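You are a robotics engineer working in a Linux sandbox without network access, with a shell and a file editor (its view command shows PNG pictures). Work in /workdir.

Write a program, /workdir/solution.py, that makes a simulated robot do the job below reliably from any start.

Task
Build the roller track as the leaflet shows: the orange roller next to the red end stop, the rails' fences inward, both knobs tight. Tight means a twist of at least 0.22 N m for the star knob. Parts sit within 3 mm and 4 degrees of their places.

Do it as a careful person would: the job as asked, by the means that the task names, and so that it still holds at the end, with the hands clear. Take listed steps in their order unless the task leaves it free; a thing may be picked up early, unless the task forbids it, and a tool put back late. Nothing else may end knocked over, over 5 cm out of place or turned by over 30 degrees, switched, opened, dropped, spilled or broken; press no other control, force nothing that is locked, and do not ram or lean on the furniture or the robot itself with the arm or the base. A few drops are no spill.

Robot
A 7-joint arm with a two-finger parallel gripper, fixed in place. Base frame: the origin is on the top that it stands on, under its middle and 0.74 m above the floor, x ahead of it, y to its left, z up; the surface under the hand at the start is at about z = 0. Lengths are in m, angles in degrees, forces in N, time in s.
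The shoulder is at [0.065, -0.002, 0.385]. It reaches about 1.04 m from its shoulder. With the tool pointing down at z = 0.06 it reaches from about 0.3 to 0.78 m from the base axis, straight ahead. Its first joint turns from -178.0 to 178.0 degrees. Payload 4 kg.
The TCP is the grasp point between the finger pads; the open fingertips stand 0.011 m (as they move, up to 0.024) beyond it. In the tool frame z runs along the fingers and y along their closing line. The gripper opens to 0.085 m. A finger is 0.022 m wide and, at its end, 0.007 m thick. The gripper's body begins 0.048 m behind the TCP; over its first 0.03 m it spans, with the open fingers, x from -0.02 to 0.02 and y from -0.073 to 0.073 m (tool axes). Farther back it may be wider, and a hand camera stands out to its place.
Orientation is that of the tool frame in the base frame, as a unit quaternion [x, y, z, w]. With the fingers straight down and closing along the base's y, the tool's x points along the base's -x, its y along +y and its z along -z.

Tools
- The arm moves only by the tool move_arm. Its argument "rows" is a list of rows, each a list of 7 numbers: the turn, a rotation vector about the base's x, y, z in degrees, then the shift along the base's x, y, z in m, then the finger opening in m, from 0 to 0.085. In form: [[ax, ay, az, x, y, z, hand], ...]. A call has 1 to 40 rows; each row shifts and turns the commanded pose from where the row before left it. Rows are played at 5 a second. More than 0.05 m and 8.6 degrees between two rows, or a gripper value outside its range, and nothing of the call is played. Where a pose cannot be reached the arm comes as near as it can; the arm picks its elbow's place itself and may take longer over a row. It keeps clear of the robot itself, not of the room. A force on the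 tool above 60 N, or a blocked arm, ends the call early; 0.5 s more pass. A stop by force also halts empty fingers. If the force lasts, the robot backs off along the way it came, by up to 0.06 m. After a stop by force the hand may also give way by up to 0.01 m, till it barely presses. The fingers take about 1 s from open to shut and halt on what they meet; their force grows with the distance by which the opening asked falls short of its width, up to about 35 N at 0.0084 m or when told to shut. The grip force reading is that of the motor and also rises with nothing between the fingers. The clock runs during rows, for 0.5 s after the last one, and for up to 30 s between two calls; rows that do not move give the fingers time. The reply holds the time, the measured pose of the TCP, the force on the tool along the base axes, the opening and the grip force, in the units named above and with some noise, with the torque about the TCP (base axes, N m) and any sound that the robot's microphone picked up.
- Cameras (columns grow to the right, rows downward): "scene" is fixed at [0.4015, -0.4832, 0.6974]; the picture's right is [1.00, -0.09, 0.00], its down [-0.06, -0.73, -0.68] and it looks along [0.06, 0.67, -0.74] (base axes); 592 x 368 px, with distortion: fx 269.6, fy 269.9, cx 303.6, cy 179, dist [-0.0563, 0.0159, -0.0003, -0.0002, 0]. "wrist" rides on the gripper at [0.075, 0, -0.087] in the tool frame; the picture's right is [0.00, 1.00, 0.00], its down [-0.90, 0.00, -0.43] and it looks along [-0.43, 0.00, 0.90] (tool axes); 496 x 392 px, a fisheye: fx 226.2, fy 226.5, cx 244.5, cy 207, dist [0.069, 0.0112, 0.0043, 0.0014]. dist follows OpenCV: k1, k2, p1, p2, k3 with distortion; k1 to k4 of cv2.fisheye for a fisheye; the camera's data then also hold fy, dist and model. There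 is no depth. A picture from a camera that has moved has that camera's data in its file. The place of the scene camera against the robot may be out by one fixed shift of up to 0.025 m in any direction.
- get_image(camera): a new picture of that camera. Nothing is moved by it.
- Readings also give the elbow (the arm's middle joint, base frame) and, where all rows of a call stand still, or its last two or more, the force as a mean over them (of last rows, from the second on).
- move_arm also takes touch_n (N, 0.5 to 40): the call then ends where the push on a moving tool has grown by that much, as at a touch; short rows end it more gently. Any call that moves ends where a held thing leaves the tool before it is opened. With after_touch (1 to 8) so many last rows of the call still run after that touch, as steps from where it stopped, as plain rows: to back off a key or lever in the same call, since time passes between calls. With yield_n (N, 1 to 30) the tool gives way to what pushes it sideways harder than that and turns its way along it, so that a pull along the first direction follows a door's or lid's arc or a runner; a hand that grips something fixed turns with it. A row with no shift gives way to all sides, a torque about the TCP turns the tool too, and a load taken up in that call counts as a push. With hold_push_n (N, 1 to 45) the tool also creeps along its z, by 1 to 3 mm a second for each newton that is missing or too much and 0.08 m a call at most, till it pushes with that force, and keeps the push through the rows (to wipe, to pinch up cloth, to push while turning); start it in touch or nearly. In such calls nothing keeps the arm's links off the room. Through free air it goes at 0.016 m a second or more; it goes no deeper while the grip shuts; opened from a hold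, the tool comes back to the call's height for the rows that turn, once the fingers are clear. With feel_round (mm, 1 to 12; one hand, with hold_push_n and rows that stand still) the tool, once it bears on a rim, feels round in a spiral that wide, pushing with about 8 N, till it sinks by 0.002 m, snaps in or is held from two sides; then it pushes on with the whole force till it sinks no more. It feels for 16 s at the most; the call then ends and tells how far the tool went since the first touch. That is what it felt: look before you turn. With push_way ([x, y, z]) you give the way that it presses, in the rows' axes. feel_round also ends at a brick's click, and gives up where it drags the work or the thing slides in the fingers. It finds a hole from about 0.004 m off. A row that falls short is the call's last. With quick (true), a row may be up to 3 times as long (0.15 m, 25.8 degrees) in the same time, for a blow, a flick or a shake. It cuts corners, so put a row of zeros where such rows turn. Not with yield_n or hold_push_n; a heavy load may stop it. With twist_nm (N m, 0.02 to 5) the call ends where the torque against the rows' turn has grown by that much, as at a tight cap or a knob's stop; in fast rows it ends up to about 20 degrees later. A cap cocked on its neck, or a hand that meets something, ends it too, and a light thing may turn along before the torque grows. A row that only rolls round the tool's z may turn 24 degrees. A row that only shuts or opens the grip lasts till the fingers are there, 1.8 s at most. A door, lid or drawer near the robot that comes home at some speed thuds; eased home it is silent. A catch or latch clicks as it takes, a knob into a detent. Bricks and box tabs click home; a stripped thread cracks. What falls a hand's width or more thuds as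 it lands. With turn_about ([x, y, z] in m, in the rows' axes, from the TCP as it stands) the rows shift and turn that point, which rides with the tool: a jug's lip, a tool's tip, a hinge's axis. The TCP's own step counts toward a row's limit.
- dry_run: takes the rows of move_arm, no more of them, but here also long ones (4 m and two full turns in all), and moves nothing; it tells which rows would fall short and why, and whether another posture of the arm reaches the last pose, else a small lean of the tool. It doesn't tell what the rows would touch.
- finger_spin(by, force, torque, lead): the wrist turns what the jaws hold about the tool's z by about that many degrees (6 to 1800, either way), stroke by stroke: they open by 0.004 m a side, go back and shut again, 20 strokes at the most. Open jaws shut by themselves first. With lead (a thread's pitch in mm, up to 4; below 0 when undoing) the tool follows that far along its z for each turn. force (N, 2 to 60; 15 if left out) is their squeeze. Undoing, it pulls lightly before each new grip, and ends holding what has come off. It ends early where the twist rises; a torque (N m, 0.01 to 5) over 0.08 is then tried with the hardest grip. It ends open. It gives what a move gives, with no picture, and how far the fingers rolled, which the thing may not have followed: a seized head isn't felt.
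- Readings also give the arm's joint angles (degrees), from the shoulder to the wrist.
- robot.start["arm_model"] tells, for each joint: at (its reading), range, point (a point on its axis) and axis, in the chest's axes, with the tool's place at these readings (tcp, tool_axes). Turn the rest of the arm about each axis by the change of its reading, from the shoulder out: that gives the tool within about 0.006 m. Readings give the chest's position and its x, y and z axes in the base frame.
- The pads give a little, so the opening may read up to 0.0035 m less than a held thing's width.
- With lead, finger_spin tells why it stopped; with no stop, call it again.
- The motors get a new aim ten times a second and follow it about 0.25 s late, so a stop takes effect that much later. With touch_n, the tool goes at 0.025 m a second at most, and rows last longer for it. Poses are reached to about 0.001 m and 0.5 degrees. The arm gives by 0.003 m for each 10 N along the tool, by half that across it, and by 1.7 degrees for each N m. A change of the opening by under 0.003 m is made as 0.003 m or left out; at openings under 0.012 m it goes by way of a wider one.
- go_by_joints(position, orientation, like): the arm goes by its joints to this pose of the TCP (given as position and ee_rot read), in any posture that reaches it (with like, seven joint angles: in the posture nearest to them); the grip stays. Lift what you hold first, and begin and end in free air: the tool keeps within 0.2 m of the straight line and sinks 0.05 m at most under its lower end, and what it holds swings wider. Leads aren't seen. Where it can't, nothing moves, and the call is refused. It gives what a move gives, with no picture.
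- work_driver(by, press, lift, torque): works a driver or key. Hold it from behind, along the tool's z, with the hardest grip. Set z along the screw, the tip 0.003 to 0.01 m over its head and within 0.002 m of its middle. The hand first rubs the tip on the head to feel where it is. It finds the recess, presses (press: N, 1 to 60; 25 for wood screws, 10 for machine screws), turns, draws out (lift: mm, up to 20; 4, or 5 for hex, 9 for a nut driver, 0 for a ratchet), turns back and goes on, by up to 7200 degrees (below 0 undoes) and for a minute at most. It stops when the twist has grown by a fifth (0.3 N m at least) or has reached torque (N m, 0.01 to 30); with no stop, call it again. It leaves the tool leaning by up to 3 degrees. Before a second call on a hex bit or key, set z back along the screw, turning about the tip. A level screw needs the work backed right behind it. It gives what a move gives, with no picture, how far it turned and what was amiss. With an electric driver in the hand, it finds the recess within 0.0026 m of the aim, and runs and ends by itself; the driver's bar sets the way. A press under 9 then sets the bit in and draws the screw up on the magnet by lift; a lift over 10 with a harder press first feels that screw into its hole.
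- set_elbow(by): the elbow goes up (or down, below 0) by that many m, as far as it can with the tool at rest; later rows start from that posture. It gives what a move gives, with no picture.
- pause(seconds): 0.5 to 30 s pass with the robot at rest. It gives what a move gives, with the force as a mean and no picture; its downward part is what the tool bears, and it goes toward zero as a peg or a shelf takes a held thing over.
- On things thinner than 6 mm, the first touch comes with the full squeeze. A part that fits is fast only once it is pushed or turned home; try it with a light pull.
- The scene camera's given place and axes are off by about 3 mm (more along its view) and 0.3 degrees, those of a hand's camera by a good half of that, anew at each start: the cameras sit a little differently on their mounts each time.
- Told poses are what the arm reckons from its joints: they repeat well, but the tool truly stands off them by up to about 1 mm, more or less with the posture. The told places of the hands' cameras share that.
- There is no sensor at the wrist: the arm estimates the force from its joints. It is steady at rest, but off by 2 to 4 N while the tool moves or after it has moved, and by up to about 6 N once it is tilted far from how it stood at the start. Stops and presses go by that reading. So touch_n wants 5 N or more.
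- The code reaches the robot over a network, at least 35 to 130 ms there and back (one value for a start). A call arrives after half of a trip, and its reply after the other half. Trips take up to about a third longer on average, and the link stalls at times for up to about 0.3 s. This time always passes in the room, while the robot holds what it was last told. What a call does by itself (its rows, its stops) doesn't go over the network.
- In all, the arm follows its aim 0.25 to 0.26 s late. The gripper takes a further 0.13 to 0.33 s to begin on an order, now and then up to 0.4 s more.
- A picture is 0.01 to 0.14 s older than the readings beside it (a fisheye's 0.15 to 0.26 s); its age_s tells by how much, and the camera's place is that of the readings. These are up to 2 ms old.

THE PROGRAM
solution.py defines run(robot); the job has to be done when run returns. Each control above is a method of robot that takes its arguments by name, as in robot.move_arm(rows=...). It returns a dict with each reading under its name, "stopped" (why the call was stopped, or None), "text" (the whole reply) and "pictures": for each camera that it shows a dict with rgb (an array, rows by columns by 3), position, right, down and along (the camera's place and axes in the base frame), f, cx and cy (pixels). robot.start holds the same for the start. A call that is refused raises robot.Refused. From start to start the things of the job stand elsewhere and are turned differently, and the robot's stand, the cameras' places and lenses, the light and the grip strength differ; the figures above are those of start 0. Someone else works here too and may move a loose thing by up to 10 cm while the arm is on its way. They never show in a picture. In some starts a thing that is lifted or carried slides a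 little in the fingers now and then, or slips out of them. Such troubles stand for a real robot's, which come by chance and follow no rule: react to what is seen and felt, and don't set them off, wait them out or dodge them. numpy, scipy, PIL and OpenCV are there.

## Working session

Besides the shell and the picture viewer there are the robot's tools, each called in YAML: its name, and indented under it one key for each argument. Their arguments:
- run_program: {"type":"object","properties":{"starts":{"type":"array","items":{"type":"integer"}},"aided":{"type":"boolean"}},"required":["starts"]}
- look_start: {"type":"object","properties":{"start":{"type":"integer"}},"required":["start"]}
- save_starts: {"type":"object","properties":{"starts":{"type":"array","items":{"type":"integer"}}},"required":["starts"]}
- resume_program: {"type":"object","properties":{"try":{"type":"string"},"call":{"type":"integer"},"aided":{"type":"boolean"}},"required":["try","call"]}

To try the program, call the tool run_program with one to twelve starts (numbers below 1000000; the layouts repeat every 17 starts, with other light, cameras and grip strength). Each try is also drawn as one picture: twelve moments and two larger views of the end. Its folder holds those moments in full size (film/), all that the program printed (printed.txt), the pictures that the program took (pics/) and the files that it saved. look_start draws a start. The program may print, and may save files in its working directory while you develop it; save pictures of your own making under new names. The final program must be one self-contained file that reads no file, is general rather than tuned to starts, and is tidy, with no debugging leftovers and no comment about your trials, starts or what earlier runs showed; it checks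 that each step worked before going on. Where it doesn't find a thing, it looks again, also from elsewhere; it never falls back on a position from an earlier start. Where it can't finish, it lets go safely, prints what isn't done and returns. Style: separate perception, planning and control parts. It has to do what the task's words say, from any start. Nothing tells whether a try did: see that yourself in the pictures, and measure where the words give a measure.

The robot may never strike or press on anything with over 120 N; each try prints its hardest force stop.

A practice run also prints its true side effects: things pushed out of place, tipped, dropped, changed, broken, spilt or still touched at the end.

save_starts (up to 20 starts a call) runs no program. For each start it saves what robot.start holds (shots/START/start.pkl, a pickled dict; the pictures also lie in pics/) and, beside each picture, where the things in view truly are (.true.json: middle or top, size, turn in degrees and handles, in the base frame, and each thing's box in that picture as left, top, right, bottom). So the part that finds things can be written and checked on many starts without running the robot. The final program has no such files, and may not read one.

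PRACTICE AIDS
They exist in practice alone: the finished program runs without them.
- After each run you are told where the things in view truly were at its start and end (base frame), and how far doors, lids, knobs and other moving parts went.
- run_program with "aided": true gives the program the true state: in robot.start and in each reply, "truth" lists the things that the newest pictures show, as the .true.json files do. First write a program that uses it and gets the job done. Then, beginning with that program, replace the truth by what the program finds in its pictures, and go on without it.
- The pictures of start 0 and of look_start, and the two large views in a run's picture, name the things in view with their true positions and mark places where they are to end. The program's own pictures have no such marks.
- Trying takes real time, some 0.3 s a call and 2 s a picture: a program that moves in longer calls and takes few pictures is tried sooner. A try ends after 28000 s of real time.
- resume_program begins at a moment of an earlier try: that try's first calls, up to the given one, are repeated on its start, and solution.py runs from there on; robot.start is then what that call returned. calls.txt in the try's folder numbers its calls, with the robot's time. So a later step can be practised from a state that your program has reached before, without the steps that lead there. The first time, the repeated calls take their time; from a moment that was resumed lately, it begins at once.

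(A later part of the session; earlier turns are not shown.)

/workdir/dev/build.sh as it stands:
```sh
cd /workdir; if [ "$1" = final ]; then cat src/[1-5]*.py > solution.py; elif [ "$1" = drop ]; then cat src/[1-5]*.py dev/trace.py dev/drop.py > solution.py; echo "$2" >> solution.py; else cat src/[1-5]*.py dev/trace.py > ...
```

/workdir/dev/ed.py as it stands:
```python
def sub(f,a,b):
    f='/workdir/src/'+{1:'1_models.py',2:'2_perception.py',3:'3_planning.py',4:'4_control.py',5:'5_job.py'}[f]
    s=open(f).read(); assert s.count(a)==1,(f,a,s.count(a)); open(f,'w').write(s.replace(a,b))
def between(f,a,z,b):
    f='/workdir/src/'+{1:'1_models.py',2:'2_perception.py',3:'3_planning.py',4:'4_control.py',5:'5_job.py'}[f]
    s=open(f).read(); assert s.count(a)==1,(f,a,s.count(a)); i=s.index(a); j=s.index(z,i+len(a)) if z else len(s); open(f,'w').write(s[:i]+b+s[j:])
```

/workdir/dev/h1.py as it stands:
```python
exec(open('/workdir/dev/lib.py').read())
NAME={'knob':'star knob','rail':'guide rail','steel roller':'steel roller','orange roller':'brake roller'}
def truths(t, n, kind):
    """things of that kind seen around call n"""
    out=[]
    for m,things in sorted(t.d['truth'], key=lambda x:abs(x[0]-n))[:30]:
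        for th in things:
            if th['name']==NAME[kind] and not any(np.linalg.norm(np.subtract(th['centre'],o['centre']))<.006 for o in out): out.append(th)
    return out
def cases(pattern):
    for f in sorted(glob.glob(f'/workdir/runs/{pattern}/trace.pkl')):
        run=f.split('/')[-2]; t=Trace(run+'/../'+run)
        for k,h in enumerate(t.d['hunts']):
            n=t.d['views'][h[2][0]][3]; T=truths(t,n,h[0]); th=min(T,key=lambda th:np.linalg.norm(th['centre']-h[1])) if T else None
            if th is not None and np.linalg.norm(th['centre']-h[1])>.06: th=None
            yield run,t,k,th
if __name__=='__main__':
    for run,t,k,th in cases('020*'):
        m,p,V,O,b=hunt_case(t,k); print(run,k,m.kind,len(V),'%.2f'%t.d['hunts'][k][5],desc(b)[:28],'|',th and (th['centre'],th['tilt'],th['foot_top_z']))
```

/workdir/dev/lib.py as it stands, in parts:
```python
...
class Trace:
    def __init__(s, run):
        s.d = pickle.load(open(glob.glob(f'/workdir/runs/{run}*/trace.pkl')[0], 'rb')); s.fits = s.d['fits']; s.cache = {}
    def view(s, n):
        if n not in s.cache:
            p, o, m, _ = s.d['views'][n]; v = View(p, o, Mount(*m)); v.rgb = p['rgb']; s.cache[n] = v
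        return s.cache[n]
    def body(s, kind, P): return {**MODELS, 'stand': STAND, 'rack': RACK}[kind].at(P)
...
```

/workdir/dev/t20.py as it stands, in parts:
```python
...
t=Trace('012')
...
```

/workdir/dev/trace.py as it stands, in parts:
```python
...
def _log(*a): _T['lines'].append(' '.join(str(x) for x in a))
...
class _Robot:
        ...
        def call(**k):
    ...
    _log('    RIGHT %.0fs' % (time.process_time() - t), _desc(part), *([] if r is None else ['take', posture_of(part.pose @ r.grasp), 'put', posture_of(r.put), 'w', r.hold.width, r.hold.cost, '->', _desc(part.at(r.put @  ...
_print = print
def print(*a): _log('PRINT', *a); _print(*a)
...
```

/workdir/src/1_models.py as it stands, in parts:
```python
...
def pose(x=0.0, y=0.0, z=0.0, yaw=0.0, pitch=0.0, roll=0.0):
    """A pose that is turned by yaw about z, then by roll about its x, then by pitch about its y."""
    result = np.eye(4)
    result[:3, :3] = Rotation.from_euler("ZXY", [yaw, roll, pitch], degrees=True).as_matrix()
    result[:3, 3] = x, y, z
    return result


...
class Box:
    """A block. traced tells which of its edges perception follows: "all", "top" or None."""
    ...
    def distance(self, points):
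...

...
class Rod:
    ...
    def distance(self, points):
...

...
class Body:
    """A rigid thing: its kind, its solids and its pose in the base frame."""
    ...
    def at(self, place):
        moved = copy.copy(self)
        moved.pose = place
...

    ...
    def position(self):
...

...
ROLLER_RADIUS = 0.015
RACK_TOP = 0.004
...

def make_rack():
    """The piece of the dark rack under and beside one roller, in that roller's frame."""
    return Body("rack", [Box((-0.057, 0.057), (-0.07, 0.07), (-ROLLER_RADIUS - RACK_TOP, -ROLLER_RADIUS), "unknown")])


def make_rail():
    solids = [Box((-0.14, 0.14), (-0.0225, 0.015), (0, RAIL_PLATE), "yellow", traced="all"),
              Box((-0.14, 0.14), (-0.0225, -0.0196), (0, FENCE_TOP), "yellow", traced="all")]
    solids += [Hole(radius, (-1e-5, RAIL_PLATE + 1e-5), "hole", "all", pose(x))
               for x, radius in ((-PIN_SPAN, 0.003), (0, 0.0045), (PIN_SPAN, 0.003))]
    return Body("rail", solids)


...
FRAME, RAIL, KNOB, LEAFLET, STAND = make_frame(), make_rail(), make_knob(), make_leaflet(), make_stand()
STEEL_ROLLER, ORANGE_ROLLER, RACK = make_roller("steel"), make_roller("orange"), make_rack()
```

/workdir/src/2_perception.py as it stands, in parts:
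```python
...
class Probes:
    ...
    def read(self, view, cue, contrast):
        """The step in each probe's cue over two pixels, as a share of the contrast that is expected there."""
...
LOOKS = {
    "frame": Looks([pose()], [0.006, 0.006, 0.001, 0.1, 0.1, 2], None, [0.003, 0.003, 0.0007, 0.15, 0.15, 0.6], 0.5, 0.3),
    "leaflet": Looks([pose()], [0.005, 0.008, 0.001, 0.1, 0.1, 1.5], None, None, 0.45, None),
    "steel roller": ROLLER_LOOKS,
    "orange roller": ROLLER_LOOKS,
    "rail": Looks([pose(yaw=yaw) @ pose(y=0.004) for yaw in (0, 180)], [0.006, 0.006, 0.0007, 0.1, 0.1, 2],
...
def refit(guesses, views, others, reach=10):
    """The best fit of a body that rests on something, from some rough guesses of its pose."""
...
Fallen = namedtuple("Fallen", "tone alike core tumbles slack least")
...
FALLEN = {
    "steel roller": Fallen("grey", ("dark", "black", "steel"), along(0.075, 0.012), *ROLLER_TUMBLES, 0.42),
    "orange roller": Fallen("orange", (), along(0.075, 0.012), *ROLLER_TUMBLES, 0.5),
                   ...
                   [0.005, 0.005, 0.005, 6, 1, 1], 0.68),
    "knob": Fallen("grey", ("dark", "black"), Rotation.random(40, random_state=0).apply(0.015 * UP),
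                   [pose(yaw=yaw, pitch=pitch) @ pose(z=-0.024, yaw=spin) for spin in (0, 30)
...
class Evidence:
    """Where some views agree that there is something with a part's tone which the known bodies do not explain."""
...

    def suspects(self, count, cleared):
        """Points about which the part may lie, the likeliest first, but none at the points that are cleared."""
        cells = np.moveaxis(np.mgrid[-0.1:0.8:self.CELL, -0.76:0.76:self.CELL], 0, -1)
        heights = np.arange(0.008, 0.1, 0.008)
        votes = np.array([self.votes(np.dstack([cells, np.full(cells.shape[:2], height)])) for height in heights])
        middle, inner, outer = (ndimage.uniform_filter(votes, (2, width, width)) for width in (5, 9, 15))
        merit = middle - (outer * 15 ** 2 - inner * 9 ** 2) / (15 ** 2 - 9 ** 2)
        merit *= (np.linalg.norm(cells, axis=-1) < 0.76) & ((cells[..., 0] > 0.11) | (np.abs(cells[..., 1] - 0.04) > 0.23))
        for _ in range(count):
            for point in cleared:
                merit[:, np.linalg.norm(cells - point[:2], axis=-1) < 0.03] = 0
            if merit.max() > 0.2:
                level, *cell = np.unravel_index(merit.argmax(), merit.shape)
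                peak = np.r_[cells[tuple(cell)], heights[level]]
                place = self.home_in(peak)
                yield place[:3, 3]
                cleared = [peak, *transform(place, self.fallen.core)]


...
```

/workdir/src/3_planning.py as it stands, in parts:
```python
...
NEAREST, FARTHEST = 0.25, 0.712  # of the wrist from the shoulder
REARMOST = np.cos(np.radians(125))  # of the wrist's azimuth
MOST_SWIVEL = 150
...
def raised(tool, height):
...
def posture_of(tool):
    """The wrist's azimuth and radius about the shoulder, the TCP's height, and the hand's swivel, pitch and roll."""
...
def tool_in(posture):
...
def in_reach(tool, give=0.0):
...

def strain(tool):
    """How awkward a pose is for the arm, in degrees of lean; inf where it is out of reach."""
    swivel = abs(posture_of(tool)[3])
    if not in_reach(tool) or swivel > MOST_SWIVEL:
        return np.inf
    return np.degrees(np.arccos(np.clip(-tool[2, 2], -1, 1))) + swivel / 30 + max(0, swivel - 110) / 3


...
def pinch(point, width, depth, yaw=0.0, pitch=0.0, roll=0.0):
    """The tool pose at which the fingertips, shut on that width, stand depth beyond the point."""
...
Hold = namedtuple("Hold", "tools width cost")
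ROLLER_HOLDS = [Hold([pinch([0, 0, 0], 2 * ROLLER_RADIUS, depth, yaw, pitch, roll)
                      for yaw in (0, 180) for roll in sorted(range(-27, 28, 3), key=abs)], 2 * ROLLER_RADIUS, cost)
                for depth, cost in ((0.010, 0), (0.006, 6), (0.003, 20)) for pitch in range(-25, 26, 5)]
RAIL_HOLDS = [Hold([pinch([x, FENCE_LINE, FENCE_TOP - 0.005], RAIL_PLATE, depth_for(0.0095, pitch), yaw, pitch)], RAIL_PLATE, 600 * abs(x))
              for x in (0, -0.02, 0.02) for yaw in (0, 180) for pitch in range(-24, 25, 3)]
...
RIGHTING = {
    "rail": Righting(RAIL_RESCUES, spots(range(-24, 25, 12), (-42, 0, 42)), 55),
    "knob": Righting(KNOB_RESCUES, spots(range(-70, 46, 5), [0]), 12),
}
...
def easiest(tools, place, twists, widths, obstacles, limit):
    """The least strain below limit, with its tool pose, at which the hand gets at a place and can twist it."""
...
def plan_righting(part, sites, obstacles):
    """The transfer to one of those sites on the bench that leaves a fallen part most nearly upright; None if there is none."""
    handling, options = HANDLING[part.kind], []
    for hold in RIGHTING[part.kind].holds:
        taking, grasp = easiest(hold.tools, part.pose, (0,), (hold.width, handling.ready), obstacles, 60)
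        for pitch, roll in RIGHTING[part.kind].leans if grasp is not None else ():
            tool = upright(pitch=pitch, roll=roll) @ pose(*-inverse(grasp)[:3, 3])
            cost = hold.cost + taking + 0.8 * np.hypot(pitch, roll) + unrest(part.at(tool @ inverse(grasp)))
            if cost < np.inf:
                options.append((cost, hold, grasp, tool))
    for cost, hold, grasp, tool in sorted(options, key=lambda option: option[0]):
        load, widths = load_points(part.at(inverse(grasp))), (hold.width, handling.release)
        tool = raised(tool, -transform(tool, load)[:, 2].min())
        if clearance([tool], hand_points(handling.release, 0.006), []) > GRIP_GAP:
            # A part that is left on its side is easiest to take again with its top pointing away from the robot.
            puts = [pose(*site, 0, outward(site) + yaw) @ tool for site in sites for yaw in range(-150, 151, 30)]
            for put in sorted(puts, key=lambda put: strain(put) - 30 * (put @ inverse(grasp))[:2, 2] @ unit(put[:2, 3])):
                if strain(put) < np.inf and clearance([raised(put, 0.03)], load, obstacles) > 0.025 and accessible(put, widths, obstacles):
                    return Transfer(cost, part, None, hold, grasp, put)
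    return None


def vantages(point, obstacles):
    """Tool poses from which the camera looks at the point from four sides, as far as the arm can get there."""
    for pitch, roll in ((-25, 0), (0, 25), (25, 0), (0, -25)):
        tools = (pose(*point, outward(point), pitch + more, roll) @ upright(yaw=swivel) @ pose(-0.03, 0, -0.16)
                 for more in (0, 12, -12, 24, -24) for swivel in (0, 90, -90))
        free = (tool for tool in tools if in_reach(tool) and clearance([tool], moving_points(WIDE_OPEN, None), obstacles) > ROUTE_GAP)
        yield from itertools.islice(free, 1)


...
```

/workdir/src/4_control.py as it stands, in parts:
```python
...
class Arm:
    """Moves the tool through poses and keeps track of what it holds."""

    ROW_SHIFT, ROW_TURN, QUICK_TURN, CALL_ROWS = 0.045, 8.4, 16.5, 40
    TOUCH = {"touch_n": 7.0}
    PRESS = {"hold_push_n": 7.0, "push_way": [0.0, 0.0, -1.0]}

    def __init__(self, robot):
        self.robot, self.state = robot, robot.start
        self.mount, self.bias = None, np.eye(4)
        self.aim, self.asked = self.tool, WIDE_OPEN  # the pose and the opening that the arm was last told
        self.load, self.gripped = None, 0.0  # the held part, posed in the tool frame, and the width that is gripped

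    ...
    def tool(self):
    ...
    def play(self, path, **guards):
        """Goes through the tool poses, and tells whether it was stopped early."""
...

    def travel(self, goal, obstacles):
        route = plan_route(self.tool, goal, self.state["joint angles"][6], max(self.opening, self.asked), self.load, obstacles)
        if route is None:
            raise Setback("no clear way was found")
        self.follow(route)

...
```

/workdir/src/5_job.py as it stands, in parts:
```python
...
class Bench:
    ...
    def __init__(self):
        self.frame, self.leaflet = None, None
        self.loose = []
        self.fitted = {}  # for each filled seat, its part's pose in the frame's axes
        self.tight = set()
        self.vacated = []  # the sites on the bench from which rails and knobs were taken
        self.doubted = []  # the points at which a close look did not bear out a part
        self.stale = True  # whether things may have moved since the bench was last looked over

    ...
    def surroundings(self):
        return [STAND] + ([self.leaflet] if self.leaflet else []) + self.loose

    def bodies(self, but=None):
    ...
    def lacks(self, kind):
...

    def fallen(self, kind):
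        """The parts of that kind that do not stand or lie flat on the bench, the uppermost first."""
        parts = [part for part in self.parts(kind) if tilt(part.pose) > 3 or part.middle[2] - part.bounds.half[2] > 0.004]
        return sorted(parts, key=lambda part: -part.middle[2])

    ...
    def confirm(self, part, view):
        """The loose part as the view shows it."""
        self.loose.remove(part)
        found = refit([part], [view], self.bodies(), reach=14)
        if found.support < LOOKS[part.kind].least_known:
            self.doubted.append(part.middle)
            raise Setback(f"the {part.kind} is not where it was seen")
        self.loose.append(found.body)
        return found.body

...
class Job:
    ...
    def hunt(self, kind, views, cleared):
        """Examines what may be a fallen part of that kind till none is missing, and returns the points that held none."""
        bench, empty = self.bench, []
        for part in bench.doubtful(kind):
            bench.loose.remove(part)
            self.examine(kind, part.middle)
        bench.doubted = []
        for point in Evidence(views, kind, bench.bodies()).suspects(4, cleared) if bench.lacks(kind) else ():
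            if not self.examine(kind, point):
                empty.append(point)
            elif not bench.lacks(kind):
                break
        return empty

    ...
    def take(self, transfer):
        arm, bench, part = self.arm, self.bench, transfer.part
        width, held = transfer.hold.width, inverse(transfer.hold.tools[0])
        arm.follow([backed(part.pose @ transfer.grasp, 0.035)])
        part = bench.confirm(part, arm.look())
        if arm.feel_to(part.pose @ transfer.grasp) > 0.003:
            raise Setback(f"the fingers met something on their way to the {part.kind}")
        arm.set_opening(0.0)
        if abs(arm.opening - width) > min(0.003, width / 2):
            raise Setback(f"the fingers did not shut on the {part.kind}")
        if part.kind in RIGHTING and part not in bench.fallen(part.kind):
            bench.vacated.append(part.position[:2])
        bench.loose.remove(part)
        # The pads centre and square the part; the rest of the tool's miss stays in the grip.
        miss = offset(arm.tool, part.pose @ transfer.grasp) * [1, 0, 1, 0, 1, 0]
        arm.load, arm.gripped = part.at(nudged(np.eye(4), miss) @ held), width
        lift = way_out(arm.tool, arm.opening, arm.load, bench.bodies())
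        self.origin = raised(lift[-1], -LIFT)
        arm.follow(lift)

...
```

```bash
cd /workdir && python3 - <<'E'
exec(open('dev/ed.py').read())
between(1,"def make_rack():","def make_rail",'''def make_rack():
    """The piece of the dark rack under and beside one roller, with its chocks, in that roller's frame."""
    solids = [Box((-0.057, 0.057), (-0.07, 0.07), (-ROLLER_RADIUS - RACK_TOP, -ROLLER_RADIUS), "unknown")]
    solids += [Box((x * 0.044, x * 0.057), (y * 0.012, y * 0.02), (-ROLLER_RADIUS, -0.006), "unknown") for x in (-1, 1) for y in (-1, 1)]
    return Body("rack", solids)


''')
sub(2,'''Fallen("grey", ("dark", "black", "steel"), along''','''Fallen("metal", ("steel", "bright"), along''')
sub(2,'''Fallen("grey", ("dark", "black"), Rot''','''Fallen("grey", ("dark", "black", "unknown"), Rot''')
sub(2,"np.mgrid[-0.1:0.8:self.CELL,","np.mgrid[-0.2:0.8:self.CELL,")
sub(3,'''REARMOST = np.cos''','''MODEST = 0.6  # the wrist's radius in poses that are free to choose; the room's walls may lie beyond it
REARMOST = np.cos''')
between(3,"ROLLER_HOLDS = [Hold(","RAIL_HOLDS",'''ROLLER_HOLDS = [Hold([pinch([x * way, 0, 0], 2 * ROLLER_RADIUS, depth, 90 - 90 * way, pitch, roll)
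                      for way in (1, -1) for roll in sorted(range(-27, 28, 3), key=abs)], 2 * ROLLER_RADIUS, cost + 2000 * abs(x))
                for x in (0, -0.035, 0.035) for depth, cost in ((0.010, 0), (0.006, 6), (0.003, 20)) for pitch in range(-25, 26, 5)]
''')
sub(3,'''def strain(tool):''','''def modest(tool):
    return in_reach(tool) and posture_of(tool)[1] < MODEST


def strain(tool):''')
sub(3,'''        taking, grasp = easiest(hold.tools, part.pose, (0,), (hold.width, handling.ready), obstacles, 60)''',
'''        tools = [tool for tool in hold.tools if modest(part.pose @ tool)]
        taking, grasp = easiest(tools, part.pose, (0,), (hold.width, handling.ready), obstacles, 60)''')
sub(3,"for put in sorted(puts, key=lambda put: strain","for put in sorted(filter(modest, puts), key=lambda put: strain")
sub(3,"free = (tool for tool in tools if in_reach(tool) and clearance","free = (tool for tool in tools if modest(tool) and clearance")
sub(4,'''    def travel(self, goal, obstacles):
''','''    def unwind(self):
        """High above the bench, brings the arm back to its plain posture: the elbow up and the forearm unturned."""
        self.play([raised(self.tool, max(0, self.UNWINDING_HEIGHT - self.tool[2, 3]))])
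        azimuth = np.clip(posture_of(self.tool)[0], -70, 70)
        plain = tool_in([azimuth, 0.36, self.UNWINDING_HEIGHT, 0, 0, 0])
        self.state = self.call("go_by_joints", position=plain[:3, 3].tolist(), like=[float(azimuth), 15, 0, 100, 0, 65, 0],
                               orientation=Rotation.from_matrix(plain[:3, :3]).as_quat().tolist())
        self.aim = self.tool

    def travel(self, goal, obstacles):
        if not self.load and max(abs(self.state["joint angles"][joint]) for joint in (2, 4)) > 95:
            self.unwind()
''')
sub(4,'''    TOUCH = {"touch_n": 7.0}''','''    UNWINDING_HEIGHT = 0.38
    TOUCH = {"touch_n": 7.0}''')
sub(5,'''        self.doubted = []''','''        self.racks = []  # the pieces of the rack from which rollers were taken
        self.doubted = []''')
sub(5,"([self.leaflet] if self.leaflet else []) + self.loose","([self.leaflet] if self.leaflet else []) + self.racks + self.loose")
sub(5,'''        self.loose.remove(part)
        found = refit([part], [view], self.bodies(), reach=14)
        if found.support < LOOKS[part.kind].least_known:''','''        least = LOOKS[part.kind].least_known * (0.8 if part in self.fallen(part.kind) else 1)
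        self.loose.remove(part)
        found = refit([part], [view], self.bodies(), reach=14)
        if found.support < least:''')
sub(5,'''        if part.kind in RIGHTING and part not in bench.fallen(part.kind):
            bench.vacated.append(part.position[:2])
        bench.loose.remove(part)
''','''        bench.withdraw(part)
''')
sub(5,'''    def fallen(self, kind):''','''    def withdraw(self, part):
        """Takes note that a loose part is gone from its place."""
        if part.kind in RIGHTING and part not in self.fallen(part.kind):
            self.vacated.append(part.position[:2])
        elif "roller" in part.kind and abs(part.position[2] - ROLLER_RADIUS - RACK_TOP) < 0.002:
            self.racks.append(RACK.at(part.pose))
        self.loose.remove(part)

    def fallen(self, kind):''')
E
cat > dev/h4.py <<'E'
exec(open('/workdir/dev/h1.py').read().split("if __name__")[0])
for f in sorted(glob.glob(f'/workdir/runs/{sys.argv[1]}/trace.pkl')):
    run=f.split('/')[-2]; t=Trace(run+'/../'+run); S=t.d['surveys']; done=0
    for i,(kind,vs,others,n,h) in enumerate(S):
        nxt=S[i+1][4] if i+1<len(S) else len(t.d['hunts'])
        if nxt==h or len(vs)>5 or done>2: continue
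        done+=1; O=[t.body(*o) for o in others]; V=[t.view(v) for v in vs]
        R=[th for m,T in t.d['truth'][:12] for th in T if 'roller' in th['name']]; R={tuple(np.round(th['centre'][:2],2)):th for th in R}.values()
        if not any(o.kind=='rack' for o in O): O+=[RACK.at(pose(*th['centre'],th['yaw']+90)) for th in R if not any(np.linalg.norm(o.position-th['centre'])<.01 for o in O)]
        T=[th for th in truths(t,n,kind) if not any(o.kind==kind and np.linalg.norm(o.middle-th['centre'])<.012 for o in O)]
        t0=time.time(); P=list(Evidence(V,kind,O).suspects(4,[]))
        print(run,kind,'%.0fs'%(time.time()-t0),[(p*1000).round().tolist()+['*'*any(np.linalg.norm(p-th['centre'])<.04 for th in T)] for p in P],'| true',[th['centre'] for th in T],flush=True)
E
python3 dev/h4.py '021_start[0-5]' > /tmp/a.txt & python3 dev/h4.py '021_start[18]?*' > /tmp/b.txt; wait; cat /tmp/a.txt /tmp/b.txt
```

```text
021_start0 steel roller 4s [[328.0, 208.0, 34.0, '*'], [-80.0, -163.0, 59.0, ''], [-76.0, -349.0, 64.0, ''], [-122.0, 654.0, 30.0, '']] | true [[0.33, 0.207, 0.038]]
021_start1 steel roller 4s [[434.0, -60.0, 19.0, '*'], [-232.0, -639.0, 23.0, ''], [-62.0, 342.0, 53.0, ''], [-204.0, -613.0, 58.0, '']] | true [[0.431, -0.061, 0.015]]
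021_start3 orange roller 3s [[350.0, 80.0, 52.0, '*'], [351.0, 78.0, 48.0, '*']] | true [[0.351, 0.075, 0.048]]
021_start4 orange roller 3s [[364.0, 390.0, 62.0, '*']] | true [[0.366, 0.388, 0.056]]
021_start5 steel roller 4s [[73.0, 804.0, 35.0, ''], [106.0, 735.0, 88.0, ''], [-180.0, -330.0, 38.0, ''], [-150.0, 630.0, 33.0, '']] | true [[0.28, 0.219, 0.038]]
021_start10 orange roller 2s [[347.0, 361.0, 43.0, '*']] | true [[0.351, 0.359, 0.041]]
021_start10 rail 3s [[316.0, 145.0, 71.0, '*'], [314.0, 145.0, 71.0, '*'], [315.0, 146.0, 75.0, '*'], [310.0, 145.0, 60.0, '*']] | true [[0.316, 0.146, 0.08]]
021_start10 rail 4s [[311.0, 146.0, 67.0, '*'], [312.0, 147.0, 67.0, '*'], [310.0, 147.0, 69.0, '*'], [310.0, 140.0, 66.0, '*']] | true [[0.316, 0.146, 0.08]]
021_start15 steel roller 5s [[434.0, -60.0, 19.0, '*'], [-232.0, -639.0, 23.0, ''], [-62.0, 342.0, 53.0, ''], [-204.0, -613.0, 58.0, '']] | true [[0.431, -0.061, 0.015]]
```

```bash
cd /workdir && python3 - <<'E'
exec(open('dev/ed.py').read())
sub(2,'''    def suspects(self, count, cleared):
        """Points about which the part may lie, the likeliest first, but none at the points that are cleared."""''',
'''    def suspects(self, count, hub, cleared):
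        """Points about which the part may lie, the likeliest first. It is likelier near the hub, and not at cleared points."""''')
sub(2,'''        merit *= (np.linalg.norm(cells, axis=-1) < 0.76) & ((cells[..., 0] > 0.11) | (np.abs(cells[..., 1] - 0.04) > 0.23))
''','''        merit *= np.maximum(1 - np.linalg.norm(cells - hub[:2], axis=-1), 0) * (np.linalg.norm(cells, axis=-1) < 0.8)
        merit *= STAND.distance(np.insert(cells, 2, 0.08, axis=-1).reshape(-1, 3)).reshape(merit.shape[1:]) > 0.02
''')
sub(2,"if merit.max() > 0.2:","if merit.max() > 0.14:")
sub(2,"np.mgrid[-0.2:0.8:self.CELL, -0.76:0.76:self.CELL]","np.mgrid[-0.2:0.8:self.CELL, -0.8:0.8:self.CELL]")
sub(5,'''        for point in Evidence(views, kind, bench.bodies()).suspects(4, cleared) if bench.lacks(kind) else ():
''','''        suspects = Evidence(views, kind, bench.bodies()).suspects(4, bench.frame.position, cleared) if bench.lacks(kind) else ()
        for point in suspects:
''')
E
sed -i 's/suspects(4,\[\])/suspects(4,[o for o in O if o.kind=="frame"][0].position,[])/' dev/h4.py
sed -i "s#glob.glob(f'/workdir/runs/{run}\*/trace.pkl')\[0\]#sorted(glob.glob(f'/workdir/runs/{run}*/trace.pkl'),key=len)[0]#; s#t=Trace(run+'/../'+run)#t=Trace(run)#" dev/lib.py dev/h1.py dev/h4.py
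python3 dev/h4.py '020_*' > /tmp/a.txt & python3 dev/h4.py '021_*' > /tmp/b.txt; wait; cat /tmp/a.txt /tmp/b.txt | cut -c1-230
```

```text
020_start0 knob 3s [[398.0, 417.0, 26.0, ''], [399.0, 474.0, 20.0, ''], [281.0, 87.0, 30.0, '*'], [400.0, 529.0, 21.0, '']] | true [[0.278, 0.09, 0.036]]
020_start1 rail 4s [[223.0, 156.0, 33.0, '*'], [229.0, 159.0, 44.0, '*'], [229.0, 159.0, 44.0, '*']] | true [[0.226, 0.152, 0.029]]
020_start1 knob 3s [[455.0, -8.0, 31.0, '*'], [213.0, 475.0, 28.0, ''], [342.0, 359.0, 30.0, ''], [216.0, 422.0, 27.0, '']] | true [[0.455, -0.011, 0.02]]
020_start1 knob 4s [[217.0, 419.0, 29.0, ''], [422.0, 45.0, 30.0, '*'], [207.0, 369.0, 28.0, ''], [215.0, 474.0, 28.0, '']] | true [[0.419, 0.044, 0.023]]
020_start2 rail 4s [[268.0, 215.0, 49.0, '*'], [268.0, 216.0, 48.0, '*'], [268.0, 215.0, 47.0, '*'], [268.0, 215.0, 48.0, '*']] | true [[0.271, 0.217, 0.061]]
020_start2 rail 3s [[363.0, 33.0, 22.0, '*'], [364.0, 36.0, 30.0, '*']] | true [[0.36, 0.031, 0.021]]
020_start2 rail 4s [[358.0, 25.0, 9.0, '*'], [357.0, 24.0, 8.0, '*'], [356.0, 25.0, 18.0, '*'], [372.0, 22.0, 24.0, '*']] | true [[0.359, 0.021, 0.019]]
020_start3 rail 3s [[285.0, 188.0, 50.0, '*'], [285.0, 189.0, 56.0, '*']] | true [[0.284, 0.19, 0.06]]
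020_start3 knob 3s [[262.0, 417.0, 32.0, ''], [262.0, 472.0, 32.0, ''], [395.0, 420.0, 27.0, ''], [398.0, 475.0, 23.0, '']] | true [[0.327, -0.034, 0.016]]
020_start3 knob 3s [[303.0, -66.0, 17.0, '*'], [263.0, 472.0, 28.0, ''], [260.0, 420.0, 28.0, ''], [399.0, 414.0, 35.0, '']] | true [[0.302, -0.065, 0.02]]
020_start6 rail 3s [[377.0, -328.0, 9.0, '*'], [378.0, -328.0, 10.0, '*']] | true [[0.357, -0.313, 0.013]]
020_start6 rail 2s [[341.0, -306.0, 13.0, '*']] | true [[0.357, -0.313, 0.013], [0.324, -0.302, 0.016]]
020_start9 knob 4s [[261.0, 426.0, 26.0, ''], [258.0, 371.0, 26.0, ''], [392.0, 361.0, 30.0, ''], [393.0, 416.0, 27.0, '']] | true [[0.314, -0.32, 0.02]]
020_start9 knob 4s [[263.0, 370.0, 30.0, ''], [397.0, 372.0, 25.0, ''], [263.0, 424.0, 30.0, ''], [393.0, 416.0, 28.0, '']] | true [[0.364, -0.358, 0.016]]
020_start9 knob 4s [[393.0, 360.0, 30.0, ''], [264.0, 423.0, 28.0, ''], [264.0, 369.0, 27.0, ''], [394.0, 414.0, 31.0, '']] | true [[0.352, -0.192, 0.015]]
021_start0 steel roller 5s [[329.0, 207.0, 32.0, '*'], [330.0, 208.0, 36.0, '*'], [-67.0, -172.0, 73.0, ''], [134.0, 823.0, 75.0, '']] | true [[0.33, 0.207, 0.038]]
021_start1 steel roller 5s [[290.0, 315.0, 15.0, '*'], [295.0, 315.0, 16.0, '*'], [290.0, 315.0, 14.0, '*'], [113.0, 800.0, 75.0, '']] | true [[0.292, 0.311, 0.015]]
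021_start1 steel roller 4s [[290.0, 310.0, 16.0, '*'], [289.0, 309.0, 24.0, '*'], [305.0, 368.0, 14.0, ''], [-2.0, 812.0, 81.0, '']] | true [[0.292, 0.311, 0.015]]
021_start1 steel roller 5s [[294.0, 315.0, 19.0, '*'], [291.0, 316.0, 30.0, '*'], [-133.0, 391.0, 55.0, ''], [324.0, 293.0, 69.0, '']] | true [[0.292, 0.311, 0.015]]
021_start10 orange roller 3s [[347.0, 361.0, 43.0, '*']] | true [[0.351, 0.359, 0.041]]
021_start10 rail 4s [[316.0, 145.0, 71.0, '*'], [314.0, 145.0, 71.0, '*'], [315.0, 146.0, 75.0, '*'], [314.0, 145.0, 73.0, '*']] | true [[0.316, 0.146, 0.08]]
021_start10 rail 3s [[311.0, 146.0, 67.0, '*'], [311.0, 147.0, 69.0, '*'], [311.0, 147.0, 70.0, '*'], [310.0, 140.0, 66.0, '*']] | true [[0.316, 0.146, 0.08]]
021_start15 steel roller 5s [[434.0, -60.0, 19.0, '*'], [-47.0, 327.0, 51.0, ''], [-66.0, 316.0, 51.0, ''], [-61.0, 291.0, 48.0, '']] | true [[0.431, -0.061, 0.015]]
021_start3 orange roller 4s [[350.0, 80.0, 52.0, '*'], [351.0, 78.0, 48.0, '*']] | true [[0.351, 0.075, 0.048]]
021_start4 orange roller 3s [[364.0, 390.0, 62.0, '*']] | true [[0.366, 0.388, 0.056]]
021_start5 steel roller 5s [[-134.0, -331.0, 56.0, ''], [375.0, 159.0, 75.0, ''], [90.0, 766.0, 65.0, ''], [-157.0, 431.0, 21.0, '']] | true [[0.28, 0.219, 0.038]]
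021_start8 steel roller 5s [[330.0, 313.0, 41.0, '*'], [-68.0, -163.0, 69.0, ''], [-96.0, 671.0, 97.0, ''], [-173.0, 762.0, 21.0, '']] | true [[0.331, 0.308, 0.038]]
021_start8 rail 2s [[395.0, 296.0, 57.0, '*']] | true [[0.396, 0.296, 0.065]]
021_start8 knob 3s [[377.0, 83.0, 19.0, '*'], [794.0, 52.0, 30.0, ''], [796.0, 24.0, 26.0, ''], [795.0, -70.0, 27.0, '']] | true [[0.377, 0.08, 0.015]]
```

```bash
cd /workdir && python3 - <<'E'
s=open('dev/trace.py').read()
s=s.replace("_print = print","_unwind = Arm.unwind\ndef _uw(self): _log('    UNWIND'); _unwind(self)\nArm.unwind = _uw\n_print = print")
open('dev/trace.py','w').write(s)
E
sh dev/build.sh drop "_ROLLERS=True; _DROP_MAX={'rail':1,'knob':2}; _DROP_P={'rail':.6,'knob':.6}; _DROP_LATE=0.0; _TIME=1500"
```

```text
1974 solution.py
```

run_program:
  starts: [0,1,2,4,5,6,7,11,12,13,15,16]
  aided: true

```text
start 0: the program ran to its end; ended at 1580 s after 559 calls; force stops 1, the hardest at 60 N; side effects: none; picture: runs/022_start0/film.png
truly, at the start (base frame, m): steel roller middle [0.33, 0.637, 0.019], turned -90.0 degrees; steel roller middle [0.33, 0.413, 0.019], turned -90.0 degrees; steel roller middle [0.33, 0.525, 0.019], turned -90.0 degrees; steel roller middle [0.33, 0.469, 0.019], turned -90.0 degrees; brake roller middle [0.33, 0.581, 0.019], turned -90.0 degrees; guide rail middle [0.282, -0.014, 0.013], turned -3.0 degrees; guide rail middle [0.39, -0.123, 0.013], turned 0.0 degrees; star knob middle [0.414, -0.284, 0.02], turned 42.0 degrees; star knob middle [0.331, -0.224, 0.02], turned -117.0 degrees; track frame middle [0.33, 0.2, 0.039], turned -90.0 degrees
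truly, at the end (base frame, m): steel roller middle [0.331, 0.209, 0.038], turned -90.0 degrees; steel roller middle [0.331, 0.319, 0.038], turned -90.0 degrees; steel roller middle [0.33, 0.153, 0.038], turned -90.0 degrees; steel roller middle [0.33, 0.263, 0.038], turned -90.0 degrees; brake roller middle [0.331, 0.096, 0.038], turned -90.0 degrees; guide rail middle [0.429, 0.201, 0.059], turned -90.0 degrees; guide rail middle [0.231, 0.2, 0.059], turned 90.0 degrees; star knob middle [0.412, -0.287, 0.02], turned -9.0 degrees; star knob middle [0.383, 0.131, 0.051], turned -155.0 degrees
DROP rail 14 of 18
Setback: the rail slipped out of the fingers
DROP knob 16 of 25
Setback: the knob slipped out of the fingers
DROP knob 20 of 25
Setback: the knob slipped out of the fingers
Setback: the arm was held up on its way
Not done: right knob not fitted, left knob not fitted

start 1: the program ran to its end; ended at 355 s after 216 calls; force stops 0; side effects: none; picture: runs/022_start1/film.png
truly, at the start (base frame, m): steel roller middle [0.28, 0.587, 0.019], turned -90.0 degrees; steel roller middle [0.28, 0.363, 0.019], turned -90.0 degrees; steel roller middle [0.28, 0.475, 0.019], turned -90.0 degrees; steel roller middle [0.28, 0.419, 0.019], turned -90.0 degrees; brake roller middle [0.28, 0.531, 0.019], turned -90.0 degrees; guide rail middle [0.298, -0.07, 0.013], turned 2.0 degrees; guide rail middle [0.3, -0.156, 0.013], turned -1.0 degrees; star knob middle [0.26, -0.322, 0.02], turned 6.0 degrees; star knob middle [0.531, -0.177, 0.02], turned 26.0 degrees; leaflet middle [0.528, 0.236, 0.133], turned -88.0 degrees; track frame middle [0.28, 0.15, 0.039], turned -90.0 degrees
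truly, at the end (base frame, m): steel roller middle [0.28, 0.102, 0.038], turned -90.0 degrees; steel roller middle [0.281, 0.269, 0.038], turned -90.0 degrees; steel roller middle [0.28, 0.158, 0.038], turned -90.0 degrees; steel roller middle [0.281, 0.214, 0.038], turned -90.0 degrees; brake roller middle [0.28, 0.046, 0.038], turned -90.0 degrees; guide rail middle [0.379, 0.15, 0.059], turned -90.0 degrees; guide rail middle [0.181, 0.15, 0.059], turned 90.0 degrees; star knob middle [0.383, 0.15, 0.076], turned 55.0 degrees; star knob middle [0.177, 0.15, 0.076], turned 82.0 degrees; leaflet middle [0.528, 0.236, 0.133], turned -88.0 degrees; track frame middle [0.28, 0.15, 0.039], turned -90.0 degrees
DROP rail 3 of 22
Setback: the rail slipped out of the fingers
The roller track is built.

start 2: the program ran to its end; ended at 283 s after 173 calls; force stops 0; side effects: none; picture: runs/022_start2/film.png
truly, at the start (base frame, m): steel roller middle [0.28, 0.687, 0.019], turned -90.0 degrees; steel roller middle [0.28, 0.463, 0.019], turned -90.0 degrees; steel roller middle [0.28, 0.575, 0.019], turned -90.0 degrees; steel roller middle [0.28, 0.519, 0.019], turned -90.0 degrees; brake roller middle [0.28, 0.631, 0.019], turned -90.0 degrees; guide rail middle [0.372, 0.046, 0.013], turned -3.0 degrees; guide rail middle [0.298, -0.024, 0.013], turned 1.0 degrees; star knob middle [0.274, -0.17, 0.02], turned -96.0 degrees; star knob middle [0.468, -0.126, 0.02], turned -19.0 degrees; track frame middle [0.28, 0.25, 0.039], turned -90.0 degrees; leaflet middle [0.582, 0.389, 0.133], turned -80.0 degrees
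truly, at the end (base frame, m): steel roller middle [0.281, 0.202, 0.038], turned -90.0 degrees; steel roller middle [0.279, 0.37, 0.038], turned -90.0 degrees; steel roller middle [0.28, 0.257, 0.038], turned -90.0 degrees; steel roller middle [0.28, 0.314, 0.038], turned -90.0 degrees; brake roller middle [0.281, 0.147, 0.038], turned -90.0 degrees; guide rail middle [0.366, 0.061, 0.019], turned 15.0 degrees; guide rail middle [0.181, 0.251, 0.059], turned 90.0 degrees; star knob middle [0.274, -0.17, 0.02], turned -96.0 degrees; track frame middle [0.28, 0.25, 0.039], turned -90.0 degrees; leaflet middle [0.582, 0.389, 0.133], turned -80.0 degrees
DROP rail 3 of 15
Setback: the rail slipped out of the fingers
Setback: the hand can't get at the rail
Not done: left rail not fitted, right knob not fitted, left knob not fitted

start 4: the program ran to its end; ended at 706 s after 344 calls; force stops 0; side effects: none; picture: runs/022_start4/film.png
truly, at the start (base frame, m): steel roller middle [0.33, 0.737, 0.019], turned -90.0 degrees; steel roller middle [0.33, 0.513, 0.019], turned -90.0 degrees; steel roller middle [0.33, 0.625, 0.019], turned -90.0 degrees; steel roller middle [0.33, 0.569, 0.019], turned -90.0 degrees; brake roller middle [0.33, 0.681, 0.019], turned -90.0 degrees; guide rail middle [0.329, 0.087, 0.013], turned -8.0 degrees; guide rail middle [0.354, -0.044, 0.013], turned 15.0 degrees; star knob middle [0.151, -0.095, 0.02], turned -124.0 degrees; star knob middle [0.283, -0.14, 0.02], turned -111.0 degrees; track frame middle [0.33, 0.3, 0.039], turned -90.0 degrees
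truly, at the end (base frame, m): steel roller middle [0.33, 0.309, 0.038], turned -90.0 degrees; steel roller middle [0.33, 0.42, 0.038], turned -90.0 degrees; steel roller middle [0.33, 0.252, 0.038], turned -90.0 degrees; steel roller middle [0.33, 0.364, 0.038], turned -90.0 degrees; brake roller middle [0.33, 0.197, 0.038], turned -90.0 degrees; guide rail middle [0.429, 0.3, 0.059], turned -90.0 degrees; guide rail middle [0.231, 0.3, 0.059], turned 90.0 degrees; star knob middle [0.227, 0.3, 0.076], turned -89.0 degrees; star knob middle [0.433, 0.3, 0.076], turned -51.0 degrees; track frame middle [0.33, 0.3, 0.039], turned -90.0 degrees; leaflet middle [0.631, 0.32, 0.133], turned -105.0 degrees
DROP rail 4 of 18
Setback: the rail slipped out of the fingers
Setback: the rail is not where it was seen
DROP knob 26 of 26
Setback: the knob slipped out of the fingers
DROP knob 9 of 20
Setback: the knob slipped out of the fingers
The roller track is built.

start 5: the program ran to its end; ended at 924 s after 357 calls; force stops 1, the hardest at 60 N; side effects: none; picture: runs/022_start5/film.png
truly, at the start (base frame, m): steel roller middle [0.28, 0.537, 0.019], turned -90.0 degrees; steel roller middle [0.28, 0.313, 0.019], turned -90.0 degrees; steel roller middle [0.28, 0.425, 0.019], turned -90.0 degrees; steel roller middle [0.28, 0.369, 0.019], turned -90.0 degrees; brake roller middle [0.28, 0.481, 0.019], turned -90.0 degrees; guide rail middle [0.283, -0.136, 0.013], turned -7.0 degrees; guide rail middle [0.28, -0.225, 0.013], turned 4.0 degrees; star knob middle [0.248, -0.332, 0.02], turned -22.0 degrees; star knob middle [0.392, -0.349, 0.02], turned 40.0 degrees; leaflet middle [0.553, 0.183, 0.133], turned -94.0 degrees; track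 frame middle [0.28, 0.1, 0.039], turned -90.0 degrees
truly, at the end (base frame, m): steel roller middle [0.281, 0.053, 0.038], turned -90.0 degrees; steel roller middle [0.281, 0.22, 0.038], turned -90.0 degrees; steel roller middle [0.28, 0.109, 0.038], turned -90.0 degrees; steel roller middle [0.281, 0.163, 0.038], turned -90.0 degrees; brake roller middle [0.281, -0.003, 0.038], turned -90.0 degrees; guide rail middle [0.379, 0.101, 0.059], turned -90.0 degrees; guide rail middle [0.181, 0.101, 0.059], turned 90.0 degrees; star knob middle [0.268, 0.08, 0.059], turned 91.0 degrees
DROP rail 17 of 24
Setback: the rail slipped out of the fingers
DROP knob 10 of 26
Setback: the knob slipped out of the fingers
DROP knob 22 of 32
Setback: the knob slipped out of the fingers
Setback: no knob was found
Not done: right knob not fitted, left knob not fitted

start 6: the program ran to its end; ended at 1837 s after 658 calls; force stops 0; side effects: none; picture: runs/022_start6/film.png
truly, at the start (base frame, m): steel roller middle [0.33, 0.337, 0.019], turned -90.0 degrees; steel roller middle [0.33, 0.113, 0.019], turned -90.0 degrees; steel roller middle [0.33, 0.225, 0.019], turned -90.0 degrees; steel roller middle [0.33, 0.169, 0.019], turned -90.0 degrees; brake roller middle [0.33, 0.281, 0.019], turned -90.0 degrees; guide rail middle [0.357, -0.313, 0.013], turned 9.0 degrees; guide rail middle [0.314, -0.392, 0.013], turned 0.0 degrees; star knob middle [0.215, -0.563, 0.02], turned -128.0 degrees; star knob middle [0.359, -0.48, 0.02], turned -173.0 degrees; leaflet middle [0.645, -0.202, 0.133], turned -86.0 degrees; track frame middle [0.33, -0.1, 0.039], turned -90.0 degrees
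truly, at the end (base frame, m): steel roller middle [0.312, -0.09, 0.038], turned -90.0 degrees; steel roller middle [0.312, 0.022, 0.038], turned -90.0 degrees; steel roller middle [0.312, -0.148, 0.038], turned -90.0 degrees; steel roller middle [0.312, -0.035, 0.038], turned -90.0 degrees; brake roller middle [0.313, -0.202, 0.038], turned -90.0 degrees; guide rail middle [0.409, -0.098, 0.059], turned -90.0 degrees; guide rail middle [0.212, -0.098, 0.059], turned 90.0 degrees; star knob middle [0.435, -0.594, 0.015], turned 95.0 degrees; star knob middle [0.208, -0.099, 0.076], turned -121.0 degrees; track frame middle [0.311, -0.099, 0.039], turned -90.0 degrees; leaflet middle [0.645, -0.202, 0.133], turned -86.0 degrees
DROP rail 18 of 11
Setback: the rail slipped out of the fingers
DROP knob 7 of 15
Setback: the knob slipped out of the fingers
Setback: go_by_joints was refused: it found no way there; nothing moved
DROP knob 3 of 16
Setback: the knob slipped out of the fingers
Setback: the arm was held up on its way
Not done: right knob not fitted, left knob not fitted

start 7: the program ran to its end; ended at 363 s after 215 calls; force stops 0; side effects: none; picture: runs/022_start7/film.png
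truly, at the start (base frame, m): steel roller middle [0.33, 0.537, 0.019], turned -90.0 degrees; steel roller middle [0.33, 0.313, 0.019], turned -90.0 degrees; steel roller middle [0.33, 0.425, 0.019], turned -90.0 degrees; steel roller middle [0.33, 0.369, 0.019], turned -90.0 degrees; brake roller middle [0.33, 0.481, 0.019], turned -90.0 degrees; guide rail middle [0.322, -0.114, 0.013], turned 7.0 degrees; guide rail middle [0.377, -0.223, 0.013], turned 17.0 degrees; star knob middle [0.19, -0.304, 0.02], turned -11.0 degrees; star knob middle [0.315, -0.329, 0.02], turned -94.0 degrees; leaflet middle [0.62, 0.179, 0.133], turned -79.0 degrees; track frame middle [0.33, 0.1, 0.039], turned -90.0 degrees
truly, at the end (base frame, m): steel roller middle [0.33, 0.109, 0.038], turned -90.0 degrees; steel roller middle [0.33, 0.22, 0.038], turned -90.0 degrees; steel roller middle [0.33, 0.052, 0.038], turned -90.0 degrees; steel roller middle [0.331, 0.164, 0.038], turned -90.0 degrees; brake roller middle [0.33, -0.004, 0.038], turned -90.0 degrees; guide rail middle [0.428, 0.1, 0.059], turned -90.0 degrees; guide rail middle [0.231, 0.101, 0.059], turned 90.0 degrees; star knob middle [0.433, 0.1, 0.076], turned 45.0 degrees; star knob middle [0.227, 0.1, 0.076], turned -59.0 degrees; track frame middle [0.33, 0.1, 0.039], turned -90.0 degrees; leaflet middle [0.62, 0.179, 0.133], turned -79.0 degrees
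DROP rail 0 of 19
Setback: the rail slipped out of the fingers
The roller track is built.

start 11: the program ran to its end; ended at 806 s after 314 calls; force stops 0; side effects: none; picture: runs/022_start11/film.png
truly, at the start (base frame, m): steel roller middle [0.33, 0.537, 0.019], turned -90.0 degrees; steel roller middle [0.33, 0.313, 0.019], turned -90.0 degrees; steel roller middle [0.33, 0.425, 0.019], turned -90.0 degrees; steel roller middle [0.33, 0.369, 0.019], turned -90.0 degrees; brake roller middle [0.33, 0.481, 0.019], turned -90.0 degrees; guide rail middle [0.304, -0.129, 0.013], turned -179.0 degrees; guide rail middle [0.415, -0.206, 0.013], turned -6.0 degrees; star knob middle [0.203, -0.228, 0.02], turned 177.0 degrees; star knob middle [0.306, -0.354, 0.02], turned 79.0 degrees; leaflet middle [0.634, 0.097, 0.133], turned -94.0 degrees; track frame middle [0.33, 0.1, 0.039], turned -90.0 degrees
truly, at the end (base frame, m): steel roller middle [0.331, 0.108, 0.038], turned -90.0 degrees; steel roller middle [0.331, 0.219, 0.038], turned -90.0 degrees; steel roller middle [0.33, 0.052, 0.038], turned -90.0 degrees; steel roller middle [0.331, 0.164, 0.038], turned -90.0 degrees; brake roller middle [0.33, -0.004, 0.038], turned -90.0 degrees; guide rail middle [0.303, -0.132, 0.013], turned -179.0 degrees; guide rail middle [0.405, -0.15, 0.015], turned -5.0 degrees; star knob middle [0.203, -0.228, 0.02], turned 177.0 degrees; star knob middle [0.306, -0.354, 0.02], turned 79.0 degrees; track frame middle [0.33, 0.1, 0.039], turned -90.0 degrees; leaflet middle [0.634, 0.097, 0.133], turned -94.0 degrees
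DROP rail 8 of 22
Setback: the rail slipped out of the fingers
Setback: no rail was found
Not done: right rail not fitted, left rail not fitted, right knob not fitted, left knob not fitted

start 12: the program ran to its end; ended at 585 s after 292 calls; force stops 0; side effects: none; picture: runs/022_start12/film.png
truly, at the start (base frame, m): steel roller middle [0.28, 0.587, 0.019], turned -90.0 degrees; steel roller middle [0.28, 0.363, 0.019], turned -90.0 degrees; steel roller middle [0.28, 0.475, 0.019], turned -90.0 degrees; steel roller middle [0.28, 0.419, 0.019], turned -90.0 degrees; brake roller middle [0.28, 0.531, 0.019], turned -90.0 degrees; guide rail middle [0.23, -0.099, 0.013], turned 1.0 degrees; guide rail middle [0.27, -0.165, 0.013], turned 3.0 degrees; star knob middle [0.229, -0.311, 0.02], turned 85.0 degrees; star knob middle [0.434, -0.236, 0.02], turned 19.0 degrees; leaflet middle [0.566, 0.209, 0.133], turned -73.0 degrees; track frame middle [0.28, 0.15, 0.039], turned -90.0 degrees
truly, at the end (base frame, m): steel roller middle [0.28, 0.102, 0.038], turned -90.0 degrees; steel roller middle [0.28, 0.269, 0.038], turned -90.0 degrees; steel roller middle [0.28, 0.157, 0.038], turned -90.0 degrees; steel roller middle [0.28, 0.213, 0.038], turned -90.0 degrees; brake roller middle [0.281, 0.047, 0.038], turned -90.0 degrees; guide rail middle [0.181, 0.151, 0.059], turned 90.0 degrees; guide rail middle [0.379, 0.149, 0.059], turned -90.0 degrees; star knob middle [0.177, 0.15, 0.076], turned -98.0 degrees; star knob middle [0.383, 0.15, 0.076], turned 55.0 degrees; track frame middle [0.28, 0.15, 0.039], turned -90.0 degrees; leaflet middle [0.566, 0.209, 0.133], turned -73.0 degrees
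DROP rail 12 of 20
Setback: the rail slipped out of the fingers
DROP knob 8 of 32
Setback: the knob slipped out of the fingers
The roller track is built.

start 13: the program ran to its end; ended at 860 s after 363 calls; force stops 0; side effects: none; picture: runs/022_start13/film.png
truly, at the start (base frame, m): steel roller middle [0.33, 0.637, 0.019], turned -90.0 degrees; steel roller middle [0.33, 0.413, 0.019], turned -90.0 degrees; steel roller middle [0.33, 0.525, 0.019], turned -90.0 degrees; steel roller middle [0.33, 0.469, 0.019], turned -90.0 degrees; brake roller middle [0.33, 0.581, 0.019], turned -90.0 degrees; guide rail middle [0.293, 0.003, 0.013], turned -3.0 degrees; guide rail middle [0.26, -0.116, 0.013], turned -13.0 degrees; star knob middle [0.249, -0.235, 0.02], turned 175.0 degrees; star knob middle [0.312, -0.22, 0.02], turned 110.0 degrees; leaflet middle [0.581, 0.273, 0.133], turned -95.0 degrees; track frame middle [0.33, 0.2, 0.039], turned -90.0 degrees
truly, at the end (base frame, m): steel roller middle [0.33, 0.208, 0.038], turned -90.0 degrees; steel roller middle [0.33, 0.32, 0.038], turned -90.0 degrees; steel roller middle [0.329, 0.152, 0.038], turned -90.0 degrees; steel roller middle [0.331, 0.263, 0.038], turned -90.0 degrees; brake roller middle [0.33, 0.097, 0.038], turned -90.0 degrees; guide rail middle [0.429, 0.2, 0.059], turned -90.0 degrees; guide rail middle [0.23, 0.2, 0.059], turned 90.0 degrees; star knob middle [0.227, 0.2, 0.076], turned -99.0 degrees; star knob middle [0.548, 0.104, 0.018], turned 171.0 degrees
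DROP knob 14 of 25
Setback: the knob slipped out of the fingers
DROP knob 13 of 20
Setback: the knob slipped out of the fingers
Setback: no knob was found
Not done: left knob not fitted

start 15: the program ran to its end; ended at 1169 s after 453 calls; force stops 0; side effects: none; picture: runs/022_start15/film.png
truly, at the start (base frame, m): steel roller middle [0.613, 0.146, 0.019], turned -135.0 degrees; steel roller middle [0.455, -0.012, 0.019], turned -135.0 degrees; steel roller middle [0.534, 0.067, 0.019], turned -135.0 degrees; steel roller middle [0.494, 0.028, 0.019], turned -135.0 degrees; brake roller middle [0.573, 0.107, 0.019], turned -135.0 degrees; guide rail middle [0.13, -0.305, 0.013], turned -43.0 degrees; guide rail middle [0.031, -0.32, 0.013], turned -55.0 degrees; star knob middle [-0.104, -0.353, 0.02], turned 168.0 degrees; star knob middle [0.095, -0.617, 0.02], turned -117.0 degrees; leaflet middle [0.453, -0.462, 0.133], turned -134.0 degrees; track frame middle [0.304, -0.163, 0.039], turned -135.0 degrees
truly, at the end (base frame, m): steel roller middle [0.309, -0.157, 0.038], turned -135.0 degrees; steel roller middle [0.389, -0.078, 0.038], turned -135.0 degrees; steel roller middle [0.27, -0.195, 0.038], turned -135.0 degrees; steel roller middle [0.35, -0.118, 0.038], turned -135.0 degrees; brake roller middle [0.231, -0.235, 0.038], turned -135.0 degrees; guide rail middle [0.374, -0.233, 0.059], turned -135.0 degrees; guide rail middle [0.234, -0.093, 0.059], turned 45.0 degrees; star knob middle [0.231, -0.09, 0.076], turned -117.0 degrees; star knob middle [0.3, -0.437, 0.02], turned 71.0 degrees
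DROP rail 8 of 22
Setback: the rail slipped out of the fingers
Setback: the knob is not where it was seen
DROP knob 2 of 20
Setback: the knob slipped out of the fingers
DROP knob 4 of 15
Setback: the knob slipped out of the fingers
Setback: no knob was found
Not done: left knob not fitted

start 16: the program ran to its end; ended at 198 s after 133 calls; force stops 0; side effects: none; picture: runs/022_start16/film.png
truly, at the start (base frame, m): steel roller middle [0.33, 0.587, 0.019], turned -90.0 degrees; steel roller middle [0.33, 0.363, 0.019], turned -90.0 degrees; steel roller middle [0.33, 0.475, 0.019], turned -90.0 degrees; steel roller middle [0.33, 0.419, 0.019], turned -90.0 degrees; brake roller middle [0.33, 0.531, 0.019], turned -90.0 degrees; guide rail middle [0.275, -0.077, 0.013], turned -175.0 degrees; guide rail middle [0.32, -0.148, 0.013], turned -3.0 degrees; star knob middle [0.231, -0.304, 0.02], turned 112.0 degrees; star knob middle [0.436, -0.244, 0.02], turned 29.0 degrees; track frame middle [0.33, 0.15, 0.039], turned -90.0 degrees; leaflet middle [0.626, 0.1, 0.133], turned -96.0 degrees
truly, at the end (base frame, m): steel roller middle [0.331, 0.158, 0.038], turned -90.0 degrees; steel roller middle [0.331, 0.27, 0.038], turned -90.0 degrees; steel roller middle [0.329, 0.102, 0.038], turned -90.0 degrees; steel roller middle [0.33, 0.214, 0.038], turned -90.0 degrees; brake roller middle [0.33, 0.046, 0.038], turned -90.0 degrees; guide rail middle [0.275, -0.077, 0.013], turned -175.0 degrees; guide rail middle [0.429, 0.15, 0.059], turned -90.0 degrees; star knob middle [0.231, -0.304, 0.02], turned 112.0 degrees; star knob middle [0.436, -0.244, 0.02], turned 29.0 degrees; track frame middle [0.33, 0.15, 0.039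], turned -90.0 degrees; leaflet middle [0.626, 0.1, 0.133], turned -96.0 degrees
Setback: the hand can't get at the rail
Not done: right rail not fitted, right knob not fitted, left knob not fitted
```

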